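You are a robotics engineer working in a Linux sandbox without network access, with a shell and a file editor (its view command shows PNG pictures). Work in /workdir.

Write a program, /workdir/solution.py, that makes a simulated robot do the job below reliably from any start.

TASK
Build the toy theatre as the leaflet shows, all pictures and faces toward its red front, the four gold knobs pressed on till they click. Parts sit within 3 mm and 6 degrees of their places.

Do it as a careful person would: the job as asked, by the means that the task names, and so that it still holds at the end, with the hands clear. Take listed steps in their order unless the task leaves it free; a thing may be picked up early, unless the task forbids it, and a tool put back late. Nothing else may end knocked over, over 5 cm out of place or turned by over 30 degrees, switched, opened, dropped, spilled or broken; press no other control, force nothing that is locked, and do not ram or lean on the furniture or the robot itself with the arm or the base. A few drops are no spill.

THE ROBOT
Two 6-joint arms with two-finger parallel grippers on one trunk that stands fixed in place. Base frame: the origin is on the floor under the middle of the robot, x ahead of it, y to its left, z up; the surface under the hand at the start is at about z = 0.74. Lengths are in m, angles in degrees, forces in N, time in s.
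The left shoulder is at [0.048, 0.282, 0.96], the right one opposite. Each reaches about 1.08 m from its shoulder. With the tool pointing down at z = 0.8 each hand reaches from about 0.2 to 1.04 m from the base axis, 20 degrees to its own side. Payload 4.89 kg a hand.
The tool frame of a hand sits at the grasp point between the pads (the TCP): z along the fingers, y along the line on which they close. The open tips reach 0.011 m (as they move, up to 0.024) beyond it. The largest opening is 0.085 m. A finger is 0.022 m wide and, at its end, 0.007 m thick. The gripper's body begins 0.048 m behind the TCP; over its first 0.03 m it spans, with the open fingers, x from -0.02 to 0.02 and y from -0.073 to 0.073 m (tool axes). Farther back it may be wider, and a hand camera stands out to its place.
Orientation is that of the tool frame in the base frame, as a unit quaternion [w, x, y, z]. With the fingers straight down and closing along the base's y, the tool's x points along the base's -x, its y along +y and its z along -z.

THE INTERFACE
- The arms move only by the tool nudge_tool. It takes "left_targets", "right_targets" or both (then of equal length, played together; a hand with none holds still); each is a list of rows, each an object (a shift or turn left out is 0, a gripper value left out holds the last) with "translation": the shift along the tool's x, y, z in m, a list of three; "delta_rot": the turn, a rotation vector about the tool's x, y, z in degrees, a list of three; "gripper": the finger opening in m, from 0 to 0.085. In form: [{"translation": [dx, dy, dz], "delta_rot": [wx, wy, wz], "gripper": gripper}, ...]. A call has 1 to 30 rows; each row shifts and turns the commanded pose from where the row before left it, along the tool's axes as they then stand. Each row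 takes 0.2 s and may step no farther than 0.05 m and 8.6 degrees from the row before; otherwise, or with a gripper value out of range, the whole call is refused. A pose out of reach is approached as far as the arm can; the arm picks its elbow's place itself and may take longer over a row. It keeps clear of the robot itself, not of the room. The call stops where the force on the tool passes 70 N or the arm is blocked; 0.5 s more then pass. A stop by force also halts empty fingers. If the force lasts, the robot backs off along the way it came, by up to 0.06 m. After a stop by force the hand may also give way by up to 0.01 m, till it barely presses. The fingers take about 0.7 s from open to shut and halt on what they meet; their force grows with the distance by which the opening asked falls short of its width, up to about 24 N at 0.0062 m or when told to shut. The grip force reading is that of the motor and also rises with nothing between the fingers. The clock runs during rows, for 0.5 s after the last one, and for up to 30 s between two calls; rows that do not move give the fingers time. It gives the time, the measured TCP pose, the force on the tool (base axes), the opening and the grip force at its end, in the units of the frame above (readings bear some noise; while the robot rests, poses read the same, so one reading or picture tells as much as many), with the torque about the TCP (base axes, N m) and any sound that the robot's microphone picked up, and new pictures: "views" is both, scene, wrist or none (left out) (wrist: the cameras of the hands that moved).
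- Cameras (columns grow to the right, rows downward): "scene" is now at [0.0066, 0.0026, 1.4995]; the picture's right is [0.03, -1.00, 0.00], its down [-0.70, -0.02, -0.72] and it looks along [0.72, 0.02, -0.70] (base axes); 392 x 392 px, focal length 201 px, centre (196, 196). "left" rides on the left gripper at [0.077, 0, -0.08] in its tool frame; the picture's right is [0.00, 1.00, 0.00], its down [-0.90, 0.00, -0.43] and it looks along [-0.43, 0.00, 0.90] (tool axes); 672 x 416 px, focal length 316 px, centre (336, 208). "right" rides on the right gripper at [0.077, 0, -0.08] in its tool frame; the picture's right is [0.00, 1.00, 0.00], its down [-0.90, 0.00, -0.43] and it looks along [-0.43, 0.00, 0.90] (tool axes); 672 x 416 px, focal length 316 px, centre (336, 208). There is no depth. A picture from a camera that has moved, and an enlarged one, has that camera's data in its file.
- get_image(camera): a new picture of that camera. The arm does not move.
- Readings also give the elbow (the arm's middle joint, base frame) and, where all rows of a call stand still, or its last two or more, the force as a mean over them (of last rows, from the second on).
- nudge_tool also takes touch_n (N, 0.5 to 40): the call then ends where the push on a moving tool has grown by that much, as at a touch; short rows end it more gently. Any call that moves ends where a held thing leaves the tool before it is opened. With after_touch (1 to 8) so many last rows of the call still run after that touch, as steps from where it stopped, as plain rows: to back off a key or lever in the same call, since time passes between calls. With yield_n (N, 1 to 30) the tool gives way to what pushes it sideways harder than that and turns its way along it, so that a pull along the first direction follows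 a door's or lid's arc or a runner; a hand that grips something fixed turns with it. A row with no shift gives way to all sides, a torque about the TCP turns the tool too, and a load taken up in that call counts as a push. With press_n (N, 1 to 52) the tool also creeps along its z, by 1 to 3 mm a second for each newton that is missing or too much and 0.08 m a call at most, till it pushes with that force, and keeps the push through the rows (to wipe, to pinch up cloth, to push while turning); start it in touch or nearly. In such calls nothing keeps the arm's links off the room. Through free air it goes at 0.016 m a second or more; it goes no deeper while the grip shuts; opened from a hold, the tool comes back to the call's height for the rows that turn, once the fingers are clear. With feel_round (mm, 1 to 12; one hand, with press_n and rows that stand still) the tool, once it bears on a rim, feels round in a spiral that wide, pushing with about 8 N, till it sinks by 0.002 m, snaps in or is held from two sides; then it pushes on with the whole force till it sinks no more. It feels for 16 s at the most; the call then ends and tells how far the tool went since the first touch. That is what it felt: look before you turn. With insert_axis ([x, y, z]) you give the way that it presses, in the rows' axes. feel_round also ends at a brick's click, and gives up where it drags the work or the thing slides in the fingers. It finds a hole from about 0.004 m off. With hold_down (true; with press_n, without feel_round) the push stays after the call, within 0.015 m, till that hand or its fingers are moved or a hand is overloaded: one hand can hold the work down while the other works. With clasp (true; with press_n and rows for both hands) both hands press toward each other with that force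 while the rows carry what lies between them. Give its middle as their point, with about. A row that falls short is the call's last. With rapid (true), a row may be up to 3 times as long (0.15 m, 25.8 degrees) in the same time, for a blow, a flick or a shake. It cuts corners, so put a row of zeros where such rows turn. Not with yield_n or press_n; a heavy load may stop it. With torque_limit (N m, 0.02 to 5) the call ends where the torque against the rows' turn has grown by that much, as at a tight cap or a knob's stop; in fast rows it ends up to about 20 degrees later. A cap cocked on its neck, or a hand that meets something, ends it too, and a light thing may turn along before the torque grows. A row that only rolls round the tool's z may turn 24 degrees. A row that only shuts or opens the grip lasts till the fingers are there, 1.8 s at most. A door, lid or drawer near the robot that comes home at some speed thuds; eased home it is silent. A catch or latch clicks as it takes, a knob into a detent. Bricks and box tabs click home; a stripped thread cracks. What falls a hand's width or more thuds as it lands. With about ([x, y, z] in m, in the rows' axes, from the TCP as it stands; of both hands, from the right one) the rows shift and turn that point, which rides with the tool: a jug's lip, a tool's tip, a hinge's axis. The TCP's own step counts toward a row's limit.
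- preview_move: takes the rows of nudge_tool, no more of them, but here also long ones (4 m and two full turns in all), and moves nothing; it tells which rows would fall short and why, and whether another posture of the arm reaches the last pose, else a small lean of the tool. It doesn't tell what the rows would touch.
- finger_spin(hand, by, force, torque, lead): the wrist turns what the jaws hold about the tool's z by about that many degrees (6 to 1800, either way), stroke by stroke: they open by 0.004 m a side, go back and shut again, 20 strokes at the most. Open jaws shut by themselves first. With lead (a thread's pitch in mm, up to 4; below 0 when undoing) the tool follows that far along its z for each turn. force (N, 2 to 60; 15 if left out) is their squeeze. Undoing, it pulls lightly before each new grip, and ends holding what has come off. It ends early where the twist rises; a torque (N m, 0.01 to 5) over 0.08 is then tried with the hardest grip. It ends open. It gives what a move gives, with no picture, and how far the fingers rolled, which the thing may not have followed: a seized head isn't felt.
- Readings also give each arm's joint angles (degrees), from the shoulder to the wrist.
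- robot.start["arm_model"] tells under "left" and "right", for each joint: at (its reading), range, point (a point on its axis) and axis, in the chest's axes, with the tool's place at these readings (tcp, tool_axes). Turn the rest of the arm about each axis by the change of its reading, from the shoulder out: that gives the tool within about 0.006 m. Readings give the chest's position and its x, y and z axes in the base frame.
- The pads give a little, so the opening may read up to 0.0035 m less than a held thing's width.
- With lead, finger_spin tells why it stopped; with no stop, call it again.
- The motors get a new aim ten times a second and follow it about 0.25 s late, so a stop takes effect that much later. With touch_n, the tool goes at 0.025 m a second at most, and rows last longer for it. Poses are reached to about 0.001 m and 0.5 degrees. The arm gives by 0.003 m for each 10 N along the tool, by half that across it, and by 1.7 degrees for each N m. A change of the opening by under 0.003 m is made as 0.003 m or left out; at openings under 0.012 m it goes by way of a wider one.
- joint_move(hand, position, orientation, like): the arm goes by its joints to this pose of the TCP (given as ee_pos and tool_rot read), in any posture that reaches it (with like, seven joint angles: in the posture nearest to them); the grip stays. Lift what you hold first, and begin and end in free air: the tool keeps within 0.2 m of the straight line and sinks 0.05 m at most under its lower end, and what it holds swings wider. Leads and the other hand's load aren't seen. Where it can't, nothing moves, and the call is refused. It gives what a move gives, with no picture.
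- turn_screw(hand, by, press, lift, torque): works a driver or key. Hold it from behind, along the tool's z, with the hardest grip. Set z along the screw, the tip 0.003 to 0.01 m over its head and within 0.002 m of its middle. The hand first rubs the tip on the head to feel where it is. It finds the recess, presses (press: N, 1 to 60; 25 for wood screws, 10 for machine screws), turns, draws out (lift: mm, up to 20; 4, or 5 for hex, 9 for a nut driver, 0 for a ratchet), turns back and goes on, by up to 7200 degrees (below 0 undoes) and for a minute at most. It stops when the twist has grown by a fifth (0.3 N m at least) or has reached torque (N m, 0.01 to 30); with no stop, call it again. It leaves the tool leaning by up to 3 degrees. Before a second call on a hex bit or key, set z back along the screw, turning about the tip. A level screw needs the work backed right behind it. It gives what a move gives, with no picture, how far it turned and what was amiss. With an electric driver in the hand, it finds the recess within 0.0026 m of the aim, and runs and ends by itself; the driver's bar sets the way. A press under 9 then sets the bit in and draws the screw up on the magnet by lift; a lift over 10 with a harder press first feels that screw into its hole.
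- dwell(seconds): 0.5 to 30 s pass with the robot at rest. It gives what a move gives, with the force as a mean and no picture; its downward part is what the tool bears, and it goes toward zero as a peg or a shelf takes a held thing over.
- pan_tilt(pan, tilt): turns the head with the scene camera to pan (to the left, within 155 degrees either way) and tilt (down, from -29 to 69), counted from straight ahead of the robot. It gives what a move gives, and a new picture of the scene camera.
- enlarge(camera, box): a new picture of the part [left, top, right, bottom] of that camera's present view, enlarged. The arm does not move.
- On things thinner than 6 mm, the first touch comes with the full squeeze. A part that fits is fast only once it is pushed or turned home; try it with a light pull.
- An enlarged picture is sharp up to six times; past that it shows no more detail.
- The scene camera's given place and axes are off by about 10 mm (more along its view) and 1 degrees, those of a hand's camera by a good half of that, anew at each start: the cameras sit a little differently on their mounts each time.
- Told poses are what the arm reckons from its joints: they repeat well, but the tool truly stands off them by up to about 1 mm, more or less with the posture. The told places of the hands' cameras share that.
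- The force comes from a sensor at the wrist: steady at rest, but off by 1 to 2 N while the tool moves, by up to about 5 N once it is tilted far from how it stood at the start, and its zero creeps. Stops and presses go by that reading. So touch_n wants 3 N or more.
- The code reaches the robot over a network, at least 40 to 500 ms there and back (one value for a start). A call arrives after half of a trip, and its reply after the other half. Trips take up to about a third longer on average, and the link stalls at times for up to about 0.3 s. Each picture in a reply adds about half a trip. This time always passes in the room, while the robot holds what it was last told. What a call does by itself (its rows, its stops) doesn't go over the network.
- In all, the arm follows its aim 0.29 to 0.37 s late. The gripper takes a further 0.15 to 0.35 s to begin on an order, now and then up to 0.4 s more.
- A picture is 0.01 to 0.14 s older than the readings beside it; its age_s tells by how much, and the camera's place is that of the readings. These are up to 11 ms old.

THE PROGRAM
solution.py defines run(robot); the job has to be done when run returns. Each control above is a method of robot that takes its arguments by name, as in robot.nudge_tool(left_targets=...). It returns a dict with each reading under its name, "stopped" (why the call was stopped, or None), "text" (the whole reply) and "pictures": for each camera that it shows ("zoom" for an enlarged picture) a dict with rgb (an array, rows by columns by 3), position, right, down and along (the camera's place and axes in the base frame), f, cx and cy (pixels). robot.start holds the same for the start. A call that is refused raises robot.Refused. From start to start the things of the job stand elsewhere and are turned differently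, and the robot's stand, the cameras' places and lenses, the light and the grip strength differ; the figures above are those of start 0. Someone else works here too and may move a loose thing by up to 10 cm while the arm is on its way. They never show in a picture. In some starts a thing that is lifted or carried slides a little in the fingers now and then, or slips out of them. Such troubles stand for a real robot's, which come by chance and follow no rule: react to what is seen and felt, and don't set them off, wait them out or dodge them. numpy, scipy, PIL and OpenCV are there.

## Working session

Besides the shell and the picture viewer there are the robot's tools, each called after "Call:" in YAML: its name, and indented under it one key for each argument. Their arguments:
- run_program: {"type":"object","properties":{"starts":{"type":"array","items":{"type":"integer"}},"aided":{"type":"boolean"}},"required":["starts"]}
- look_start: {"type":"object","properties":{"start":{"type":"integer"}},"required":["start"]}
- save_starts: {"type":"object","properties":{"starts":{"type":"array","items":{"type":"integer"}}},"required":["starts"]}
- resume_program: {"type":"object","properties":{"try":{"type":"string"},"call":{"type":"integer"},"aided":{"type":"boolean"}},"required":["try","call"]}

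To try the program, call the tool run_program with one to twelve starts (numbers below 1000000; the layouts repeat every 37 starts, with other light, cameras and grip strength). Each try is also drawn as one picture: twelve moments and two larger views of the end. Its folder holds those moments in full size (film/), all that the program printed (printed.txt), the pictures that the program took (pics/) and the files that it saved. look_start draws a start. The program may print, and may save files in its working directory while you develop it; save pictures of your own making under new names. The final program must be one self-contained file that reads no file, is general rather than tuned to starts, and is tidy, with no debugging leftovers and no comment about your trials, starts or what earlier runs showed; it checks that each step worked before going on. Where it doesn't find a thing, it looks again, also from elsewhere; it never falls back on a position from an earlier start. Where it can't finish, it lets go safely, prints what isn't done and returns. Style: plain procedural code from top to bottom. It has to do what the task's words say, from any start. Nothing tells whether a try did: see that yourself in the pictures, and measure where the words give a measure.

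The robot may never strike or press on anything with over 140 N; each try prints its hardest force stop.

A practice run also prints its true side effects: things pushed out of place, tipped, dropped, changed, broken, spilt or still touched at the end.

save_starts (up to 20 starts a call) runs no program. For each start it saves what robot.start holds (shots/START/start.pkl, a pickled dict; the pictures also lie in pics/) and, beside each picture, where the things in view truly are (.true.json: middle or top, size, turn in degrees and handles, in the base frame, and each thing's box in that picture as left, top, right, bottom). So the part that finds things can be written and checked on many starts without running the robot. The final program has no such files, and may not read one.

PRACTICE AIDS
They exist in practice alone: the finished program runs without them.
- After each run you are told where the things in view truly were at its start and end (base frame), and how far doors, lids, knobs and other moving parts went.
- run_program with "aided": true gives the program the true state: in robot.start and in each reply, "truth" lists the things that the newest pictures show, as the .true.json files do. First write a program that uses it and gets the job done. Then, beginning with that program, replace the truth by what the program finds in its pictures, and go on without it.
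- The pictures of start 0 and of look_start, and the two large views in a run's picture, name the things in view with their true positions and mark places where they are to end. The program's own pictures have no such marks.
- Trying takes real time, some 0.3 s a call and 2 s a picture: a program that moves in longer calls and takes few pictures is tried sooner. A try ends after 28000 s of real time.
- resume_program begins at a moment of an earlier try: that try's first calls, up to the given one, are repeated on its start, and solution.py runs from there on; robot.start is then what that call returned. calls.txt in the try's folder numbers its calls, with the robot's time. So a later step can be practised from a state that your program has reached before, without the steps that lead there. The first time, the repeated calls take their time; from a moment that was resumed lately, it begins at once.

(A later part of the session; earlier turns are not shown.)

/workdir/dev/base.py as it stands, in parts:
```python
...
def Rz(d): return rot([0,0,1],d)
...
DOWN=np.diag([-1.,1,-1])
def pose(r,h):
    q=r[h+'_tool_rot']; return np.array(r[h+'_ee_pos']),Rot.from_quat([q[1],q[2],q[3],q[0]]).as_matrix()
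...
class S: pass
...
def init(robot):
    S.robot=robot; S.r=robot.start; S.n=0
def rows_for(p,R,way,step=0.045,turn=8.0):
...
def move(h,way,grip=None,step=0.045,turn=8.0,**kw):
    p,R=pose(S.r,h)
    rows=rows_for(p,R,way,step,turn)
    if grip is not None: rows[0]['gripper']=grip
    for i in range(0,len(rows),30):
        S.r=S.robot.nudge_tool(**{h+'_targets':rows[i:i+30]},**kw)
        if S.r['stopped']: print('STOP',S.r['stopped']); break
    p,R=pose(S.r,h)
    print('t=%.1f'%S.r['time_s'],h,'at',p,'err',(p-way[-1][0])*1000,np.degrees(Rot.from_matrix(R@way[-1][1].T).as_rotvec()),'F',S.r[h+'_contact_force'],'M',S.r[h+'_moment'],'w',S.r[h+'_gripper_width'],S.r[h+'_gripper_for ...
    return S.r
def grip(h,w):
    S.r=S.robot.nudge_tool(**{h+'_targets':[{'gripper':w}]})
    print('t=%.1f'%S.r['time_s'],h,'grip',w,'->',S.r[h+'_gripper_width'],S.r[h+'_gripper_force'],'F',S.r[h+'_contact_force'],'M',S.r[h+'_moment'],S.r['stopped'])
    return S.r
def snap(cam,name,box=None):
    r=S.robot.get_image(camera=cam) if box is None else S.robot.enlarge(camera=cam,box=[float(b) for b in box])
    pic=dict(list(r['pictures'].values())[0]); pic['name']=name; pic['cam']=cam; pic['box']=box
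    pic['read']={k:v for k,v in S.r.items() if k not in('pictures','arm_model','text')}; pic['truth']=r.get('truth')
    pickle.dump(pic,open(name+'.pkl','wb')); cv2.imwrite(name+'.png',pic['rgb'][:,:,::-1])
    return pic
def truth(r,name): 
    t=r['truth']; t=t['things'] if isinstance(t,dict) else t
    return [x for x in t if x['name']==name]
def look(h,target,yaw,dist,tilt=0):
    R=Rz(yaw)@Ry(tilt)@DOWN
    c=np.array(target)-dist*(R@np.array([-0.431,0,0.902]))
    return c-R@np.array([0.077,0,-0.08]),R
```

Call:
run_program:
  starts: [0]
  aided: true

```text
start 0: the program ran to its end; ended at 29 s after 30 calls; force stops 0; side effects: none; picture: runs/004_start0/film.png
truly, at the start (base frame, m): theatre stage middle [0.707, 0.018, 0.758], turned -96.0 degrees; toadstool flat middle [0.638, 0.339, 0.774], turned -96.0 degrees; hill flat middle [0.702, 0.332, 0.773], turned -96.0 degrees; fir tree flat middle [0.775, 0.375, 0.801], turned -96.0 degrees; apple tree flat middle [0.764, 0.275, 0.8], turned -96.0 degrees; castle backdrop middle [0.844, 0.317, 0.808], turned -96.0 degrees; curtain flat middle [0.786, -0.221, 0.812], turned -81.0 degrees; curtain flat middle [0.801, -0.32, 0.812], turned -81.0 degrees; peg doll middle [0.628, -0.38, 0.767], turned -161.0 degrees; peg doll middle [0.634, -0.206, 0.772], turned -160.0 degrees; peg doll middle [0.87, -0.342, 0.766], turned -72.0 degrees; theatre post middle [0.7, -0.209, 0.827], turned -81.0 degrees; theatre post middle [0.707, -0.258, 0.827], turned -81.0 degrees; theatre post middle [0.715, -0.308, 0.827], turned -81.0 degrees; theatre post middle [0.723, -0.357, 0.827], turned -81.0 degrees; star gable middle [0.562, 0.0, 0.766], turned -79.0 degrees
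truly, at the end (base frame, m): theatre stage middle [0.707, 0.018, 0.758], turned -96.0 degrees; toadstool flat middle [0.638, 0.339, 0.774], turned -96.0 degrees; hill flat middle [0.702, 0.332, 0.773], turned -96.0 degrees; fir tree flat middle [0.775, 0.375, 0.801], turned -96.0 degrees; apple tree flat middle [0.764, 0.275, 0.8], turned -96.0 degrees; castle backdrop middle [0.844, 0.317, 0.808], turned -96.0 degrees; curtain flat middle [0.786, -0.221, 0.812], turned -81.0 degrees; curtain flat middle [0.801, -0.32, 0.812], turned -81.0 degrees; peg doll middle [0.628, -0.38, 0.767], turned -161.0 degrees; peg doll middle [0.634, -0.206, 0.772], turned -160.0 degrees; peg doll middle [0.87, -0.342, 0.766], turned -72.0 degrees; theatre post middle [0.7, -0.209, 0.827], turned -81.0 degrees; theatre post middle [0.707, -0.258, 0.827], turned -81.0 degrees; theatre post middle [0.715, -0.308, 0.827], turned -81.0 degrees; theatre post middle [0.723, -0.357, 0.827], turned -81.0 degrees; star gable middle [0.562, 0.0, 0.766], turned -79.0 degrees
left hand would fall short': 'row 1 (row 1: joint 3 at its end (1 is at the shoulder); short by 0.296 m and 0.0 degrees; no clear posture reaches the last pose from here)', 'truth': [{'name': 'theatre stage', 'centre': [0.707, 0.018, 0.758], 'size': [0.26, 0.16, 0.036], 'yaw': -96.0, 'tilt': 0, 'foot_top_z': [0.74, 0.776]}, {'name': 'toadstool flat', 'centre': [0.638, 0.339, 0.774], 'size': [0.038, 0.004, 0.055], 'yaw': -96.0, 'tilt': 0, 'foot_top_z': [0.746, 0.801]}, {'name': 'hill flat', 'centre': [0.702, 0.332, 0.773], 'size': [0.19, 0.004, 0.054], 'yaw': -96.0, 'tilt': 0, 'foot_top_z': [0.746, 0.8]}, {'name': 'fir tree flat', 'centre': [0.775, 0.375, 0.801], 'size': [0.056, 0.004, 0.11], 'yaw': -96.0, 'tilt': 2, 'foot_top_z':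 [0.746, 0.857]}, {'name': 'apple tree flat', 'centre': [0.764, 0.275, 0.8], 'size': [0.056, 0.004, 0.108], 'yaw': -96.0, 'tilt': 3, 'foot_top_z': [0.746, 0.854]}, {'name': 'castle backdrop', 'centre': [0.844, 0.317, 0.808], 'size': [0.19, 0.004, 0.124], 'yaw': -96.0, 'tilt': 3, 'foot_top_z': [0.746, 0.87]}, {'name': 'curtain flat', 'centre': [0.786, -0.221, 0.812], 'size': [0.04, 0.004, 0.132], 'yaw': -81.0, 'tilt': 3, 'foot_top_z': [0.746, 0.878]}, {'name': 'curtain flat', 'centre': [0.801, -0.32, 0.812], 'size': [0.04, 0.004, 0.132], 'yaw': -81.0, 'tilt': 3, 'foot_top_z': [0.746, 0.878]}, {'name': 'peg doll', 'centre': [0.628, -0.38, 0.767], 'size': [0.024, 0.024, 0.055], 'yaw': -161.0, 'tilt': 0, 'foot_top_z': [0.74, 0.795]}, {'name': 'peg doll', 'centre': [0.634, -0.206, 0.772], 'size': [0.024, 0.024, 0.064], 'yaw': -160.0, 'tilt': 0, 'foot_top_z': [0.74, 0.804]}, {'name': 'peg doll', 'centre': [0.87, -0.342, 0.766], 'size': [0.024, 0.024, 0.052], 'yaw': -72.0, 'tilt': 0, 'foot_top_z': [0.74, 0.792]}, {'name': 'theatre post', 'centre': [0.7, -0.209, 0.827], 'size': [0.014, 0.014, 0.163], 'yaw': -81.0, 'tilt': 0, 'foot_top_z': [0.746, 0.909]}, {'name': 'theatre post', 'centre': [0.707, -0.258, 0.827], 'size': [0.014, 0.014, 0.163], 'yaw': -81.0, 'tilt': 0, 'foot_top_z': [0.746, 0.909]}, {'name': 'theatre post', 'centre': [0.715, -0.308, 0.827], 'size': [0.014, 0.014, 0.163], 'yaw': -81.0, 'tilt': 0, 'foot_top_z': [0.746, 0.909]}, {'name': 'theatre post', 'centre': [0.723, -0.357, 0.827], 'size': [0.014, 0.014, 0.163], 'yaw': -81.0, 'tilt': 0, 'foot_top_z': [0.746, 0.909]}, {'name': 'star gable', 'centre': [0.562, 0.0, 0.766], 'size': [0.254, 0.022, 0.052], 'yaw': -79.0, 'tilt': 0, 'foot_top_z': [0.74, 0.792]}], 'pictures': {}}
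```

```bash
cd /workdir; cat $(ls -d runs/* | tail -1)/printed.txt | cut -c1-400
```

```text
[{'name': 'theatre stage', 'centre': [0.707, 0.018, 0.758], 'size': [0.26, 0.16, 0.036], 'yaw': -96.0, 'tilt': 0, 'foot_top_z': [0.74, 0.776]}, {'name': 'toadstool flat', 'centre': [0.638, 0.339, 0.774], 'size': [0.038, 0.004, 0.055], 'yaw': -96.0, 'tilt': 0, 'foot_top_z': [0.746, 0.801]}]
t=2.7 left at [0.6552 0.0185 0.9564] err [ 0.5  0.5 -0.2] [0. 0. 0.] F [-0.5, 0.2, -0.1] M [-0.02, -0.11, -0.01] w 0.0852 0.0
(array([ 23.2454,  33.0086,   0.    ,  74.5103, 107.5189,  90.    ,  23.2454]), np.float64(0.16640398624936936)) [23.2, 33.0, 0.0, 74.6, 107.6, 90.0, 23.3] 1.6279916763305664
time_s: 2.7
left_ee_pos: [0.6552, 0.0185, 0.9564]
left_tool_rot: [0.0, 0.0, 1.0, 0.0]
left_contact_force: [-0.5, 0.2, -0.1]
left_moment: [-0.02, -0.11, -0.01]
left_gripper_width: 0.0852
left_gripper_force: 0.0
left_joint angles: [23.2, 33.0, 0.0, 74.6, 107.6, 90.0, 23.3]
left_elbow: [0.2699, 0.322, 1.316]
right_ee_pos: [0.5123, -0.3406, 1.0704]
right_tool_rot: [0.0, 0.0, 1.0, 0.0]
right_contact_force: [0.0, -0.2, 0.0]
right_moment: [0.03, -0.01, 0.0]
right_gripper_width: 0.0852
right_gripper_force: 0.0
right_joint angles: [-7.0, -6.3, 0.0, 106.6, 100.3, 90.0, -7.0]
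right_elbow: [0.0149, -0.4069, 1.3818]
left joints allow a turn about the tool's z of: [190.0, -150.0]
chest position: [-0.0001, -0.0001, 0.96]
chest axes: [[1.0, 0.0, 0.0], [0.0, 1.0, 0.0], [0.0, 0.0, 1.0]]
head pan, tilt: [1.6, 44.3]
dict_keys(['stopped', 'text', 'time_s', 'left_ee_pos', 'left_tool_rot', 'left_contact_force', 'left_moment', 'left_gripper_width', 'left_gripper_force', 'left_joint angles', 'left_elbow', 'right_ee_pos', 'right_tool_rot', 'right_contact_force', 'right_moment', 'right_gripper_width', 'right_gripper_force', 'right_joint angles', 'right_elbow', "left joints allow a turn about the tool's z of", 'chest
2.266188621520996
t=5.1 left at [ 0.6804 -0.0271  0.9564] err [-0.45    0.1931 -0.2   ] [ 0.2979  0.172  -0.0978] F [0.1, 0.1, -0.8] M [-0.01, 0.01, 0.01] w 0.0852 0.0
(array([ 25.7493,  39.8157,   0.    ,  63.0903, 102.6219,  90.1938,  85.652 ]), np.float64(0.1205155866708324)) [25.7, 39.8, 0.0, 63.1, 102.6, 90.1, 85.6] 3.6477928161621094
4.275172710418701
t=7.4 left at [ 0.7333 -0.0271  0.9563] err [ 0.15    0.1931 -0.3   ] [-0.0992  0.0573  0.4108] F [0.0, -0.3, -0.3] M [0.01, 0.0, 0.0] w 0.0852 0.1
(array([ 24.0078,  46.5845,   0.    ,  51.3004,  97.8733,  89.886 , 144.4186]), np.float64(0.08037375351190623)) [24.0, 46.5, 0.0, 51.4, 98.0, 89.9, 144.4] 5.669115304946899
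6.2152135372161865
t=10.6 left at [0.7156 0.0311 0.9632] err [ 0.5784 -0.7937  0.2069] [-0.2776 -0.106  -0.2674] F [-1.1, -0.7, 0.4] M [0.11, -0.2, 0.01] w 0.0852 0.0
(array([14.3287, 39.74  ,  0.    , 63.0543, 97.2491, 70.5578, 73.0699]), np.float64(0.12038166430668351)) [14.3, 39.8, 0.0, 63.0, 97.2, 70.5, 73.1] 8.04672360420227
8.635632753372192
t=13.1 left at [0.741  0.0177 0.9109] err [ 0.378  -0.3     0.0367] [ 0.2485 -0.2903  0.0623] F [0.5, 0.1, -0.1] M [-0.03, 0.04, -0.05] w 0.0852 0.1
(array([18.5083, 65.8539,  0.    , 18.7337, 60.9547, 82.5652, 17.068 ]), np.float64(0.010875586239845969)) [18.5, 65.8, 0.0, 18.8, 61.0, 82.5, 17.0] 10.162610054016113
10.714017391204834
t=16.0 left at [0.6804 0.0635 0.9554] err [-0.45    0.2069 -1.2   ] [-0.1985  0.1146 -0.0015] F [0.0, -0.3, -0.7] M [0.05, -0.02, -0.01] w 0.0852 0.0
(array([ 19.0118,  32.7197,   0.    ,  75.1197, 107.7957,  89.775 , -40.9897]), np.float64(0.16903791549908065)) [19.0, 32.7, 0.0, 75.1, 107.7, 89.8, -41.0] 14.131511211395264
14.735160827636719
t=18.4 left at [0.7336 0.0633 0.9577] err [0.45   0.0069 1.1   ] [ 0.1412  0.2139 -0.2544] F [0.2, 0.3, -0.1] M [-0.03, 0.0, -0.02] w 0.0852 0.0
(array([  17.8002,   39.3632,    0.    ,   63.6782,  102.7948,   90.0696, -102.454 ]), np.float64(0.12271321800380341)) [17.8, 39.4, 0.0, 63.6, 102.8, 90.0, -102.4] 16.216195583343506
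16.774120569229126
t=22.3 left at [0.6542 0.0179 0.9556] err [-0.5 -0.1 -1. ] [ 0.     -0.3438  0.3438] F [0.4, 0.2, 0.5] M [-0.03, 0.05, -0.02] w 0.0852 0.1
(array([ 23.3694,  32.837 ,   0.    ,  74.9959, 108.148 ,  90.1373,  23.7128]), np.float64(0.1685014067597177)) [23.4, 32.9, 0.0, 74.9, 108.0, 90.1, 23.6] 19.405338048934937
19.92754054069519
[0.6543 0.018  0.9557]
[0.6543 0.0179 0.9557]
[0.6543 0.0179 0.9557]
t=26.7 left grip 0.0 -> 0.0 19.7 F [0.4, 0.1, 0.4] M [0.0, 0.06, -0.01] None
t=28.5 left grip 0.03 -> 0.03 0.1 F [0.6, 0.1, 0.3] M [0.0, 0.07, -0.01] None
dict_keys(['stopped', 'text', 'taken', 'truth', 'pictures']) taken
{'stopped': None, 'text': 'left hand would fall short: row 1 (row 1: joint 3 at its end (1 is at the shoulder); short by 0.296 m and 0.0 degrees; no clear posture reaches the last pose from here)', 'left hand would fall short': 'row 1 (row 1: joint 3 at its end (1 is at the shoulder); short by 0.296 m and 0.0 degrees; no clear posture reaches the last pose from here)', 'truth': [{'name': 'theatre 
```

```bash
cd /workdir; cat > dev/mont.py <<'EOF'
import sys, cv2, numpy as np
# mont.py out cols scale files...
out,cols,sc=sys.argv[1],int(sys.argv[2]),float(sys.argv[3]); ims=[]
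for f in sys.argv[4:]:
    m=cv2.imread(f); m=cv2.resize(m,None,fx=sc,fy=sc,interpolation=cv2.INTER_AREA if sc<1 else cv2.INTER_CUBIC)
    cv2.putText(m,f.split('/')[-1][:-4],(3,12),0,0.45,(0,255,255),1); ims.append(m)
h=max(m.shape[0] for m in ims); w=max(m.shape[1] for m in ims); rows=-(-len(ims)//cols)
W=np.zeros((rows*h,cols*w,3),np.uint8)
for i,m in enumerate(ims): W[i//cols*h:i//cols*h+m.shape[0],i%cols*w:i%cols*w+m.shape[1]]=m
cv2.imwrite(out,W)
EOF
cd runs/004_start0; python3 ../../dev/mont.py ../../pics/m.png 2 1 st0.png st2.png st4.png stz0.png closed.png hand.png
```

```text
(no output)
```

View /workdir/pics/m.png

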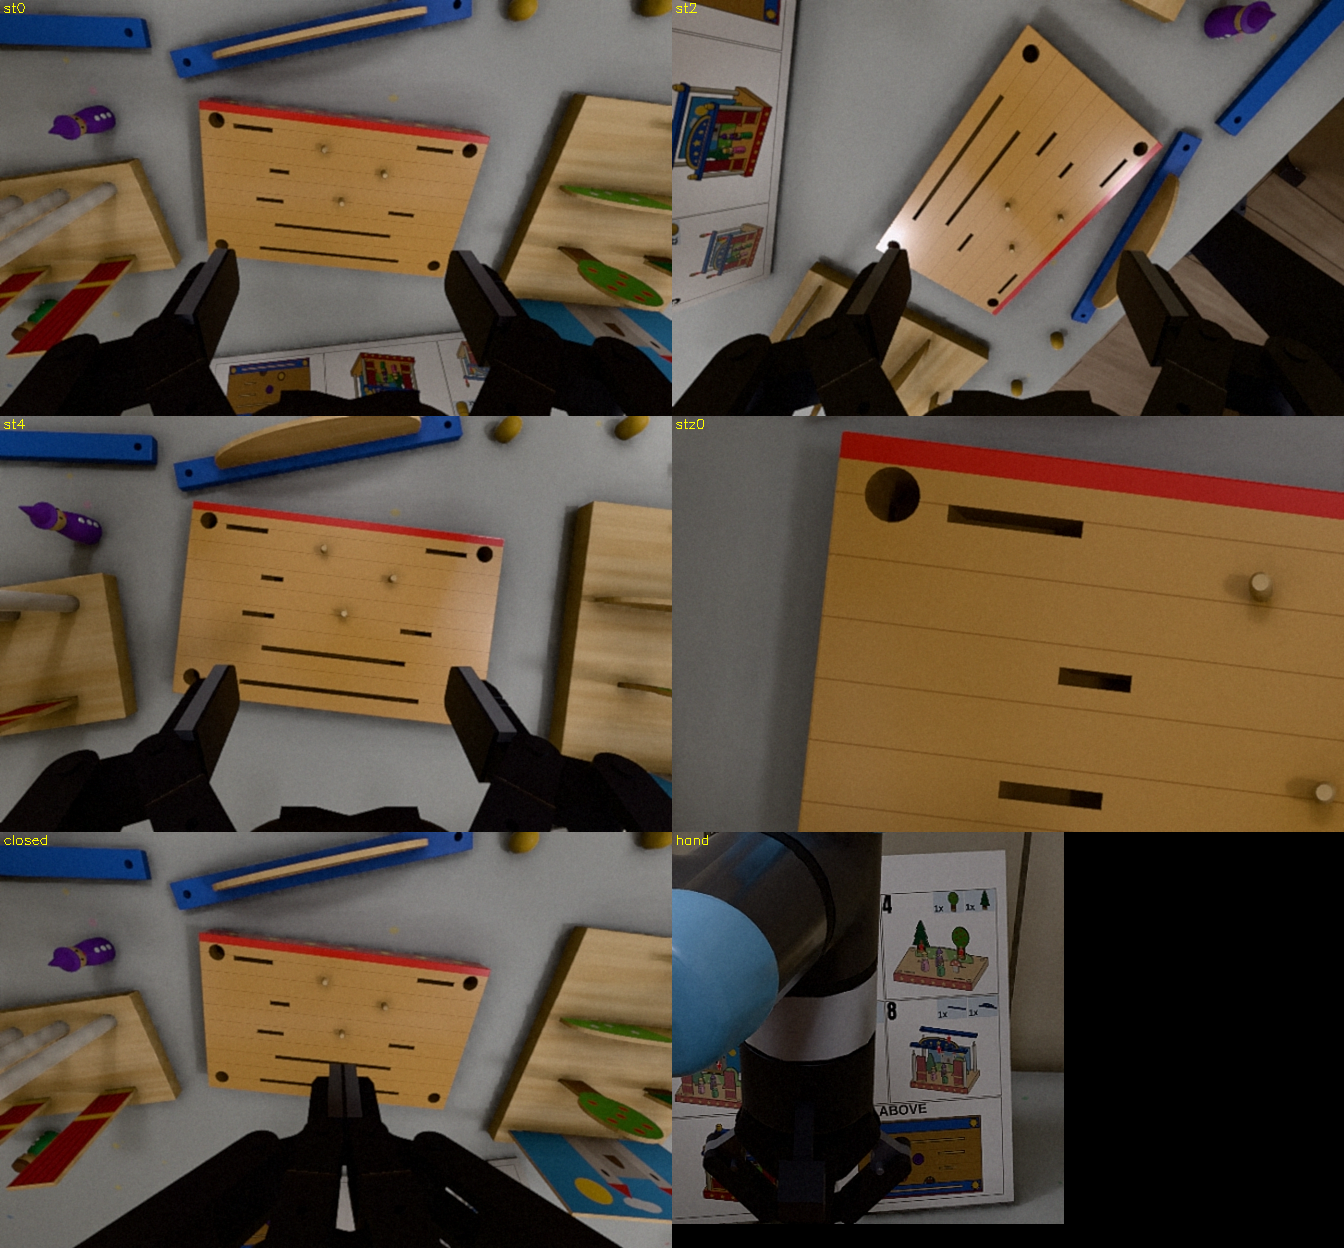

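```bash
cd /workdir/dev; cat > vis0.py <<'EOF'
from base import *
from scipy.optimize import least_squares
from scipy.ndimage import map_coordinates
def camof(pic,cal=None):
    R=np.c_[pic['right'],pic['down'],pic['along']]; u,_,v=np.linalg.svd(R); R=u@v; p=np.array(pic['position'])
    f=pic['f']
    if cal is not None:
        p=p+R@cal[:3]; R=R@Rot.from_rotvec(cal[3:6]).as_matrix()
        if len(cal)>6: f=f*(1+cal[6])
    return p,R,f,pic['cx']-0.5,pic['cy']-0.5, (cal[7] if cal is not None and len(cal)>7 else 0)
def proj(c,P):
    q=(P-c[0])@c[1]; x=q[...,:2]/q[...,2:]
    x=x*(1+c[5]*(x**2).sum(-1,keepdims=True))
    return x*c[2]+np.array(c[3:5])
def rect(pic,c,o,X,Y,w,h,res):
    u,v=np.meshgrid((np.arange(int(w/res))+.5)*res-w/2,h/2-(np.arange(int(h/res))+.5)*res)
    uv=proj(c,o+u[...,None]*X+v[...,None]*Y).astype(np.float32)
    return cv2.remap(pic['rgb'],uv[...,0],uv[...,1],cv2.INTER_CUBIC)
def load(f): return pickle.load(open(f,'rb'))
EOF
cat > t1.py <<'EOF'
from vis0 import *
pic=load('../runs/004_start0/st0.pkl'); R=Rz(-96)
im=rect(pic,camof(pic),np.array([0.707,0.018,0.766]),R[:,0],R[:,1],0.3,0.2,0.00025)
g=im[...,0]
n,l,st,ce=cv2.connectedComponentsWithStats((g<80).astype(np.uint8))
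for i in range(1,n):
    if 200<st[i,4]<20000: print(np.round([ce[i,0]/4-150,100-ce[i,1]/4,st[i,2]/4,st[i,3]/4],1))
cv2.imwrite('../pics/m.png',im[:,:,::-1])
EOF
python3 t1.py
```

```text
[148.7  69.1   3.2  12.8]
[-109.8   57.2   12.    11.5]
[  0.6  55.  141.5   4.8]
[125.2  -7.   10.2 127.5]
[ -0.5  26.6 113.    4.2]
[-64.4   1.9  24.    3.5]
[60.7  0.3 24.8  3.8]
[ 52.6 -28.9  16.8   3.5]
[-111.9  -65.6   12.2   12. ]
[-81.5 -63.2  31.8   3.5]
[106.4 -68.6  12.8  12.2]
[ 75.9 -65.3  32.2   3.8]
[-89.9 -85.    9.8   3.2]
[ 70.2 -87.4 100.8   9. ]
[-62.2 -85.6  15.2   2.8]
[-29.1 -86.   24.    3.5]
[ -5.7 -86.3  21.2   3.5]
[124.6 -98.2  25.8   4.8]
```

View /workdir/pics/m.png

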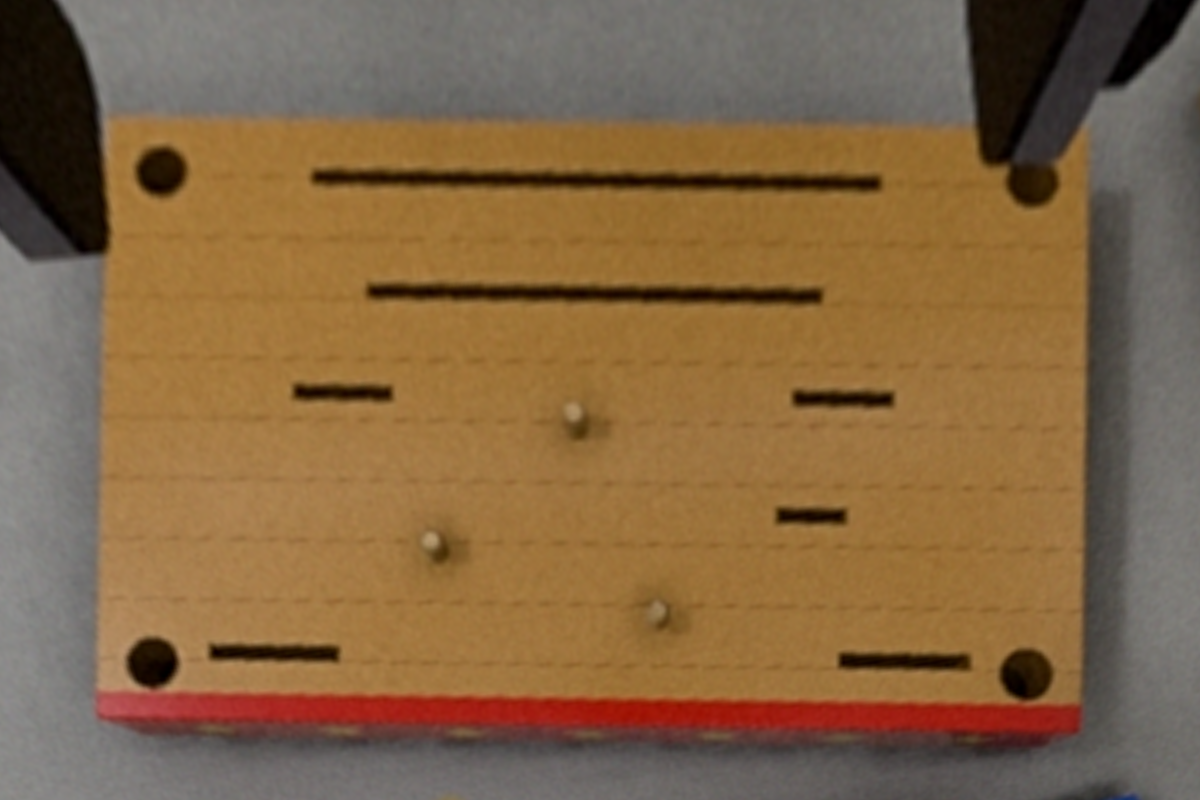

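```bash
cd /workdir/dev; cat > t2.py <<'EOF'
from vis0 import *
pics=[load(f'../runs/004_start0/{n}.pkl') for n in ['st0','st1','st2','st3','st4','st5','st6','st7','stz0','stz1','stz2','stz3']]
slots=np.array([[0,62,151,5],[0,32,121,5],[-66,4,27,5],[66,4,27,5],[58,-27,19,5],[-83,-65,35,5],[83,-65,35,5]],float)
holes=np.array([[-116,63,14],[116,63,14],[-116,-68,14],[116,-68,14]],float)
def model(sl,ho):
    P=[];N=[];I=[]
    for k,(x,y,l,w) in enumerate(sl):
        for s in(-1,1):
            for t in np.linspace(-.42,.42,7): P.append([x+t*l,y+s*w/2,0]);N.append([0,s,0]);I.append(k)
            for t in (-.1,.1): P.append([x+s*l/2,y+t*w,0]);N.append([s,0,0]);I.append(k)
    for k,(x,y,d) in enumerate(ho):
        for a in np.arange(16)*np.pi/8: P.append([x+d/2*np.cos(a),y+d/2*np.sin(a),0]);N.append([np.cos(a),np.sin(a),0]);I.append(7+k)
    return np.array(P)/1000,np.array(N,float),np.array(I)
def centroids(pic,c,o,R):
    im=rect(pic,c,o,R[:,0],R[:,1],0.3,0.2,0.0005); g=im[...,0].astype(np.float32)
    bg=cv2.medianBlur(im[...,0],41).astype(np.float32)
    n,l,st,ce=cv2.connectedComponentsWithStats((g<0.6*bg).astype(np.uint8))
    out=[]
    for i in range(1,n):
        if st[i,4]>120: out.append([ce[i,0]/2-150,100-ce[i,1]/2,st[i,2]/2,st[i,3]/2])
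    return np.array(out)
o=np.array([0.707,0.018,0.758]);R=Rz(-96)
obs=[]
feats=[(x,y,l,w) for x,y,l,w in slots]+[(x,y,d,d) for x,y,d in holes]
for j,pic in enumerate(pics):
    c=camof(pic); b=centroids(pic,c,o,R)
    for k,f in enumerate(feats):
        d=np.hypot(b[:,0]-f[0],b[:,1]-f[1]); i=d.argmin()
        if d[i]<14 and abs(b[i,2]-f[2])<0.1*f[2]+2 and abs(b[i,3]-f[3])<3.5:
            obs.append((j,k,proj(c,o+R@np.r_[b[i,:2]/1000,0])))
print(len(obs))
def res(x,free):
    cal=np.r_[x[:6],x[6]*free,x[7]*free]; F=x[9:].reshape(-1,2); out=[]
    cs=[camof(p,cal) for p in pics]
    for j,k,uv in obs: out.append((proj(cs[j],np.r_[o[:2],x[8]]+R@np.r_[F[k]/1000,0])-uv)*316/pics[j]['f'])
    return np.r_[np.ravel(out),x[6:8]*1e-3]
for free in (0,1):
    x0=np.r_[np.zeros(8),0.758,np.array(feats)[:,:2].ravel()]
    s=least_squares(res,x0,args=(free,),loss='soft_l1',f_scale=0.3,x_scale='jac'); x=s.x
    print(x[:3]*1000,np.degrees(x[3:6]),x[6:9],'rms',np.sqrt(np.mean(s.fun**2))); print(x[9:].reshape(-1,2).T)
    r=s.fun[:-2].reshape(-1,2); J=np.array([o_[0] for o_ in obs]); print([ (j,np.round(r[J==j].mean(0),2).tolist(),round(r[J==j].std(0).mean(),2)) for j in range(12) if (J==j).any()])
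EOF
python3 t2.py
```

```text
90
[ -5.0252   5.2144 -14.6499] [-0.4301  0.6532 -0.9312] [0.    0.    0.767] rms 0.45623925226629003
[[  -1.6418   -1.513   -67.6751   64.5001   56.6271  -84.1078   81.7896 -116.946   113.2853 -116.2525  113.9224]
 [  66.2406   36.1474    8.7792    9.474   -21.6102  -60.3906  -59.5511   66.6306   67.6949  -63.5066  -62.3593]]
[(0, [0.03, -0.03], np.float64(0.1)), (1, [0.24, 0.05], np.float64(0.13)), (2, [-0.13, -0.07], np.float64(0.15)), (3, [0.1, 0.04], np.float64(0.36)), (4, [-0.13, 0.05], np.float64(0.17)), (5, [-0.16, 0.07], np.float64(0.24)), (6, [0.11, 0.12], np.float64(0.31)), (7, [-0.0, 0.02], np.float64(0.09)), (8, [0.21, -0.1], np.float64(0.14)), (9, [-0.39, -0.03], np.float64(0.2)), (10, [-4.91, -1.24], np.float64(0.0)), (11, [0.42, 0.08], np.float64(0.0))]
[ -5.0208   5.0413 -14.852 ] [-0.4605  0.6526 -0.9079] [ 0.0043 -0.0024  0.767 ] rms 0.4548750705776458
[[  -1.6269   -1.508   -67.4541   64.2812   56.4233  -83.8819   81.5092 -116.5774  112.9885 -115.9578  113.5709]
 [  66.031    36.0365    8.786     9.4252  -21.5519  -60.1631  -59.3942   66.5009   67.4579  -63.2772  -62.2278]]
[(0, [0.03, -0.04], np.float64(0.1)), (1, [0.24, 0.06], np.float64(0.12)), (2, [-0.14, -0.07], np.float64(0.15)), (3, [0.1, 0.03], np.float64(0.37)), (4, [-0.13, 0.06], np.float64(0.17)), (5, [-0.17, 0.07], np.float64(0.23)), (6, [0.11, 0.11], np.float64(0.3)), (7, [0.0, 0.01], np.float64(0.1)), (8, [0.21, -0.09], np.float64(0.15)), (9, [-0.38, -0.02], np.float64(0.2)), (10, [-4.9, -1.22], np.float64(0.0)), (11, [0.42, 0.09], np.float64(0.0))]
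```

```bash
cd /workdir/dev; python3 - <<'EOF'
s=open('base.py').read()
s=s.replace("S.robot=robot; S.r=robot.start; S.n=0","S.robot=robot; S.r=robot.start; S.n=0; S.cmd={h:pose(S.r,h) for h in('left','right')}; S.log=open('log.txt','w')\ndef log(*a): print(*a,file=S.log,flush=True)")
s=s.replace("    p,R=pose(S.r,h)\n    rows=rows_for","    p,R=S.cmd[h]\n    rows=rows_for")
s=s.replace("        if S.r['stopped']: print('STOP',S.r['stopped']); break\n    p,R=pose(S.r,h)","        if S.r['stopped']: log('STOP',S.r['stopped']); break\n    p,R=pose(S.r,h); S.cmd[h]=(p,R) if S.r['stopped'] else (np.array(way[-1][0],float),way[-1][1])")
s=s.replace("    print('t=","    log('t=")
s=s.replace("S.r[h+'_gripper_width'],S.r[h+'_gripper_force'])\n    return S.r\ndef grip","S.r[h+'_gripper_width'],S.r[h+'_gripper_force'],[l for l in S.r['text'].split('\\n') if not l.startswith(('left_','right_','chest','head','time','left joints','right joints','truth'))])\n    return S.r\ndef grip")
s+='''
def up(h,dz,**kw):
    p,R=S.cmd[h]; return move(h,[(p+[0,0,dz],R)],**kw)
def travel(h,p,R,z=1.02,**kw):
    p0,R0=S.cmd[h]; z=max(z,p0[2],p[2])
    return move(h,[(np.r_[p0[:2],z],R0),(np.r_[p[:2],z],R),(p,R)],**kw)
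def zoom(cam,name,P,size):
    pic=S.pic[cam]; q=np.array(P)-pic['position']; q=np.array([q@pic['right'],q@pic['down'],q@pic['along']])
    u,v=q[:2]/q[2]*pic['f']+[pic['cx'],pic['cy']]; H,W=pic['rgb'].shape[:2]; w=max(size/q[2]*pic['f'],W/6)/2; hh=w*H/W
    u=np.clip(u,w,W-w); v=np.clip(v,hh,H-hh)
    return snap(cam,name,[u-w,v-hh,u+w,v+hh])
S.pic={}
def full(cam,name):
    S.pic[cam]=snap(cam,name); return S.pic[cam]
'''
open('base.py','w').write(s)
EOF
cat > e2.py <<'EOF'
def run(robot):
    init(robot); T=robot.start
    st=np.array(truth(T,'theatre stage')[0]['centre']); st[2]=0.766
    for h in('left','right'):
        home=S.cmd[h]; s=1 if h=='left' else -1
        for i,(yaw,d,tilt) in enumerate([(0,0.3,0),(60*s,0.3,0),(120*s,0.27,0),(0,0.22,0),(-60*s,0.3,-15),(-120*s,0.27,0),(-60*s,0.27,10)]):
            p,R=look(h,st,yaw,d,tilt); move(h,[(p,R)],grip=0.085); full(h,f'{h}_st{i}'); zoom(h,f'{h}_stz{i}',st,0.3)
        c=np.array([0.74,0.33,0.766]) if s>0 else np.array([0.75,-0.28,0.766])
        for i,(yaw,d,tilt) in enumerate([(0,0.38,0),(0,0.4,-20),(60*s,0.38,0),(120*s,0.38,0),(0,0.38,10),(-60*s,0.38,0),(-120*s,0.38,0),(0,0.38,-10)]):
            p,R=look(h,c,yaw,d,tilt); travel(h,p,R); full(h,f'{h}_rk{i}'); zoom(h,f'{h}_rkz{i}',c+[0,0,0.03],0.42)
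        travel(h,*home)
    full('scene','scene0')
    for h,names in(('left',['toadstool flat','hill flat','fir tree flat','apple tree flat','castle backdrop','star gable']),('right',['curtain flat','theatre post','peg doll','peg doll','peg doll'])):
        o='right' if h=='left' else 'left'; s=1 if h=='left' else -1
        P=np.array([0.6,0.12*s,1.08])
        travel(h,np.array([0.6,0.3*s,1.08]),DOWN); travel(o,*look(o,P-[0,0,0.05],90*s,0.3,-50))
        for k,n in enumerate(names):
            t=truth(T,n)[k-2 if n=='peg doll' else 0]; nm=n.split()[0]+str(k)
            p=np.r_[t['centre'][:2],t['foot_top_z'][1]+0.004]; R=Rz(t['yaw']+(180 if s>0 else 0))@DOWN
            if n=='peg doll': p[2]=0.772; R=DOWN
            if n=='theatre post': p[2]=0.89; R=Rz(t['yaw'])@DOWN
            travel(h,p+[0,0,0.04],R,grip=0.05 if n=='peg doll' else 0.03); full(h,nm+'_pre'); move(h,[(p,R)],step=0.01); grip(h,0); full(h,nm+'_grip')
            up(h,0.04,step=0.01); full(h,nm+'_lift')
            travel(h,P,DOWN,z=1.08); full(o,nm+'_o'); c=P-[0,0,t['size'][2]/2]; zoom(o,nm+'_oz',c,max(t['size'][0],t['size'][2]*1.6)*1.25)
            full(h,nm+'_own')
            travel(h,P,Rz(90*s)@DOWN); zoom('scene',nm+'_sc',c,0.2)
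            travel(h,p+[0,0,0.04],R,z=1.08); move(h,[(p+[0,0,0.001],R)],step=0.01,touch_n=6); grip(h,0.05 if n=='peg doll' else 0.03); up(h,0.05)
        travel(h,np.array([0.6,0.35*s,1.08]),DOWN); travel(o,np.array([0.6,-0.35*s,1.08]),DOWN)
    full('scene','scene1')
EOF
cat base.py e2.py > ../solution.py
```

```text
(no output)
```

Call:
run_program:
  starts: [0]
  aided: true

```text
start 0: the program ran to its end; ended at 394 s after 290 calls; force stops 0; side effects: none; picture: runs/005_start0/film.png
truly, at the start (base frame, m): theatre stage middle [0.707, 0.018, 0.758], turned -96.0 degrees; toadstool flat middle [0.638, 0.339, 0.774], turned -96.0 degrees; hill flat middle [0.702, 0.332, 0.773], turned -96.0 degrees; fir tree flat middle [0.775, 0.375, 0.801], turned -96.0 degrees; apple tree flat middle [0.764, 0.275, 0.8], turned -96.0 degrees; castle backdrop middle [0.844, 0.317, 0.808], turned -96.0 degrees; curtain flat middle [0.786, -0.221, 0.812], turned -81.0 degrees; curtain flat middle [0.801, -0.32, 0.812], turned -81.0 degrees; peg doll middle [0.628, -0.38, 0.767], turned -161.0 degrees; peg doll middle [0.634, -0.206, 0.772], turned -160.0 degrees; peg doll middle [0.87, -0.342, 0.766], turned -72.0 degrees; theatre post middle [0.7, -0.209, 0.827], turned -81.0 degrees; theatre post middle [0.707, -0.258, 0.827], turned -81.0 degrees; theatre post middle [0.715, -0.308, 0.827], turned -81.0 degrees; theatre post middle [0.723, -0.357, 0.827], turned -81.0 degrees; star gable middle [0.562, 0.0, 0.766], turned -79.0 degrees
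truly, at the end (base frame, m): theatre stage middle [0.707, 0.018, 0.758], turned -96.0 degrees; toadstool flat middle [0.637, 0.338, 0.774], turned -96.0 degrees; hill flat middle [0.702, 0.332, 0.773], turned -96.0 degrees; fir tree flat middle [0.829, 0.369, 0.76], turned -96.0 degrees; apple tree flat middle [0.763, 0.275, 0.812], turned -96.0 degrees; castle backdrop middle [0.852, 0.307, 0.818], turned -97.0 degrees; curtain flat middle [0.721, -0.227, 0.769], turned -83.0 degrees; curtain flat middle [0.802, -0.317, 0.812], turned -82.0 degrees; peg doll middle [0.684, -0.362, 0.758], turned 72.0 degrees; peg doll middle [0.634, -0.207, 0.772], turned -160.0 degrees; peg doll middle [0.869, -0.342, 0.766], turned -72.0 degrees; theatre post middle [0.698, -0.196, 0.828], turned -84.0 degrees; theatre post middle [0.704, -0.264, 0.828], turned -84.0 degrees; theatre post middle [0.713, -0.304, 0.827], turned -82.0 degrees; theatre post middle [0.72, -0.354, 0.827], turned -82.0 degrees; star gable middle [0.56, -0.001, 0.766], turned -79.0 degrees
```

```bash
cd /workdir; cd $(ls -d runs/* | tail -1); pwd; grep -n -i -E "STOP|grip|\['" log.txt | cut -c1-260 | head -60
```

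```text
/workdir/runs/005_start0
37:t=108.0 left grip 0 -> 0.004 20.0 F [-0.5, -0.3, -0.1] M [0.06, 0.07, 0.02] None
43:t=124.6 left grip 0.03 -> 0.03 0.0 F [0.3, -0.2, -0.2] M [0.01, 0.02, 0.0] None
47:t=131.6 left grip 0 -> 0.004 20.7 F [0.1, 0.1, 0.7] M [-0.02, 0.01, 0.01] None
52:STOP stopped in row 4 (left hand): the force on the tool changed by as much as was asked; the commanded pose now lies on the row's line, as far along as the tool got
53:t=147.1 left at [0.7028 0.3314 0.8078] err [ 0.8 -0.6  2.8] [-0.1534  0.1704  0.1619] F [0.3, -0.1, 1.1] M [-0.18, 0.07, 0.0] w 0.004 20.5 ["stopped in row 4 (left hand): the force on the tool changed by as much as was asked; the commanded pose now lies on 
54:t=148.6 left grip 0.03 -> 0.03 0.1 F [0.6, 0.1, -0.2] M [-0.02, 0.06, 0.0] None
58:t=155.1 left grip 0 -> 0.004 20.3 F [1.7, 0.2, 0.3] M [-0.06, -0.02, 0.0] None
63:STOP stopped in row 4 (left hand): the force on the tool changed by as much as was asked; the commanded pose now lies on the row's line, as far along as the tool got
64:t=169.6 left at [0.7755 0.3745 0.8782] err [ 0.5 -0.5 16.2] [-0.0852 -0.0767 -0.3237] F [0.0, -0.4, 1.0] M [0.03, -0.02, 0.03] w 0.004 20.4 ["stopped in row 4 (left hand): the force on the tool changed by as much as was asked; the commanded pose now lies on
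65:t=171.1 left grip 0.03 -> 0.03 0.1 F [0.0, 0.0, -0.1] M [-0.01, -0.01, 0.03] None
69:t=177.8 left grip 0 -> 0.004 20.6 F [1.9, -0.9, -0.1] M [0.09, -0.11, -0.01] None
74:STOP stopped in row 3 (left hand): the force on the tool changed by as much as was asked; the commanded pose now lies on the row's line, as far along as the tool got
75:t=192.3 left at [0.7642 0.2752 0.8811] err [ 0.2  0.2 22.1] [ 0.1619 -0.0085  0.1619] F [0.5, -0.5, 0.7] M [0.04, 0.05, 0.01] w 0.004 20.5 ["stopped in row 3 (left hand): the force on the tool changed by as much as was asked; the commanded pose now lies on 
76:t=193.6 left grip 0.03 -> 0.03 0.0 F [0.7, -0.2, 0.1] M [0.02, 0.09, 0.03] None
80:t=200.3 left grip 0 -> 0.004 20.9 F [2.0, -0.2, -0.5] M [-0.04, 0.01, 0.03] None
85:STOP stopped in row 4 (left hand): the force on the tool changed by as much as was asked; the commanded pose now lies on the row's line, as far along as the tool got
86:t=214.8 left at [0.8438 0.3164 0.8898] err [-0.2 -0.6 14.8] [ 0.1534 -0.1703 -0.    ] F [0.7, -0.1, 0.1] M [-0.04, 0.09, 0.0] w 0.004 20.3 ["stopped in row 4 (left hand): the force on the tool changed by as much as was asked; the commanded pose now lies on 
87:t=216.1 left grip 0.03 -> 0.03 0.1 F [0.6, 0.0, -0.2] M [0.0, 0.07, 0.0] None
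91:t=224.4 left grip 0 -> 0.004 19.9 F [0.5, -0.2, 0.0] M [0.07, 0.05, 0.01] None
97:t=240.9 left grip 0.03 -> 0.03 0.0 F [0.3, 0.0, 0.5] M [-0.02, 0.02, 0.01] None
105:t=263.3 right grip 0 -> 0.004 20.2 F [-0.4, 0.2, -0.5] M [-0.06, 0.11, 0.02] None
110:STOP stopped in row 4 (right hand): the force on the tool changed by as much as was asked; the commanded pose now lies on the row's line, as far along as the tool got
111:t=277.6 right at [ 0.7855 -0.2212  0.8938] err [-0.5 -0.2 10.8] [ 0.1742 -0.1488  0.0832] F [0.2, 0.1, 1.0] M [-0.01, 0.07, 0.01] w 0.004 20.2 ["stopped in row 4 (right hand): the force on the tool changed by as much as was asked; the commanded pose now li
112:t=279.1 right grip 0.03 -> 0.03 0.1 F [0.0, 0.5, -0.1] M [-0.06, 0.01, 0.02] None
116:t=285.2 right grip 0 -> 0.0 14.6 F [-0.3, -1.7, -0.1] M [-0.02, -0.05, 0.01] None
117:STOP stopped in row 3 (right hand): the held thing left the tool; the commanded pose is now the measured one
118:t=286.2 right at [ 0.6997 -0.2085  0.9086] err [ -0.3   0.5 -21.4] [-0.2487  0.0617 -0.0783] F [0.0, 0.2, -0.8] M [-0.05, 0.0, -0.03] w 0.0 19.4 ['stopped in row 3 (right hand): the held thing left the tool; the commanded pose is now the measured one']
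123:t=299.9 right grip 0.03 -> 0.03 0.1 F [0.1, 0.4, -0.3] M [-0.06, 0.02, 0.01] None
127:t=309.0 right grip 0 -> 0.024 23.8 F [0.4, 0.0, -0.5] M [-0.02, 0.05, 0.02] None
131:STOP stopped in row 12 (right hand): the held thing left the tool; the commanded pose is now the measured one
132:t=320.8 right at [ 0.6236 -0.3436  1.0798] err [ -4.4  36.4 267.8] [  0.1148   0.     -12.7436] F [-0.1, 0.2, 0.0] M [-0.06, -0.01, 0.0] w 0.0 18.3 ['heard: thud', 'stopped in row 12 (right hand): the held thing left the tool; the commanded pose is now the
134:t=335.9 right grip 0.05 -> 0.05 0.0 F [0.3, 0.4, -0.1] M [-0.06, 0.03, 0.02] None
138:t=343.7 right grip 0 -> 0.024 23.6 F [0.3, 0.3, -0.1] M [-0.07, 0.03, 0.02] None
144:t=360.1 right grip 0.05 -> 0.0504 0.2 F [-0.2, 0.2, -0.4] M [-0.04, -0.03, 0.01] None
148:t=368.2 right grip 0 -> 0.0228 23.7 F [0.0, 0.6, 0.1] M [-0.09, -0.01, 0.02] None
154:t=385.6 right grip 0.05 -> 0.05 0.0 F [0.3, 0.9, -0.4] M [-0.13, 0.04, 0.01] None
```

```bash
cd /workdir/runs/005_start0; python3 ../../dev/mont.py ../../pics/m.png 3 0.85 toadstool0_oz.png hill1_oz.png fir2_oz.png apple3_oz.png castle4_oz.png star5_oz.png curtain0_oz.png peg2_oz.png peg3_oz.png peg4_oz.png theatre1_pre.png theatre1_grip.png peg2_grip.png peg2_own.png peg3_own.png
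```

```text
(no output)
```

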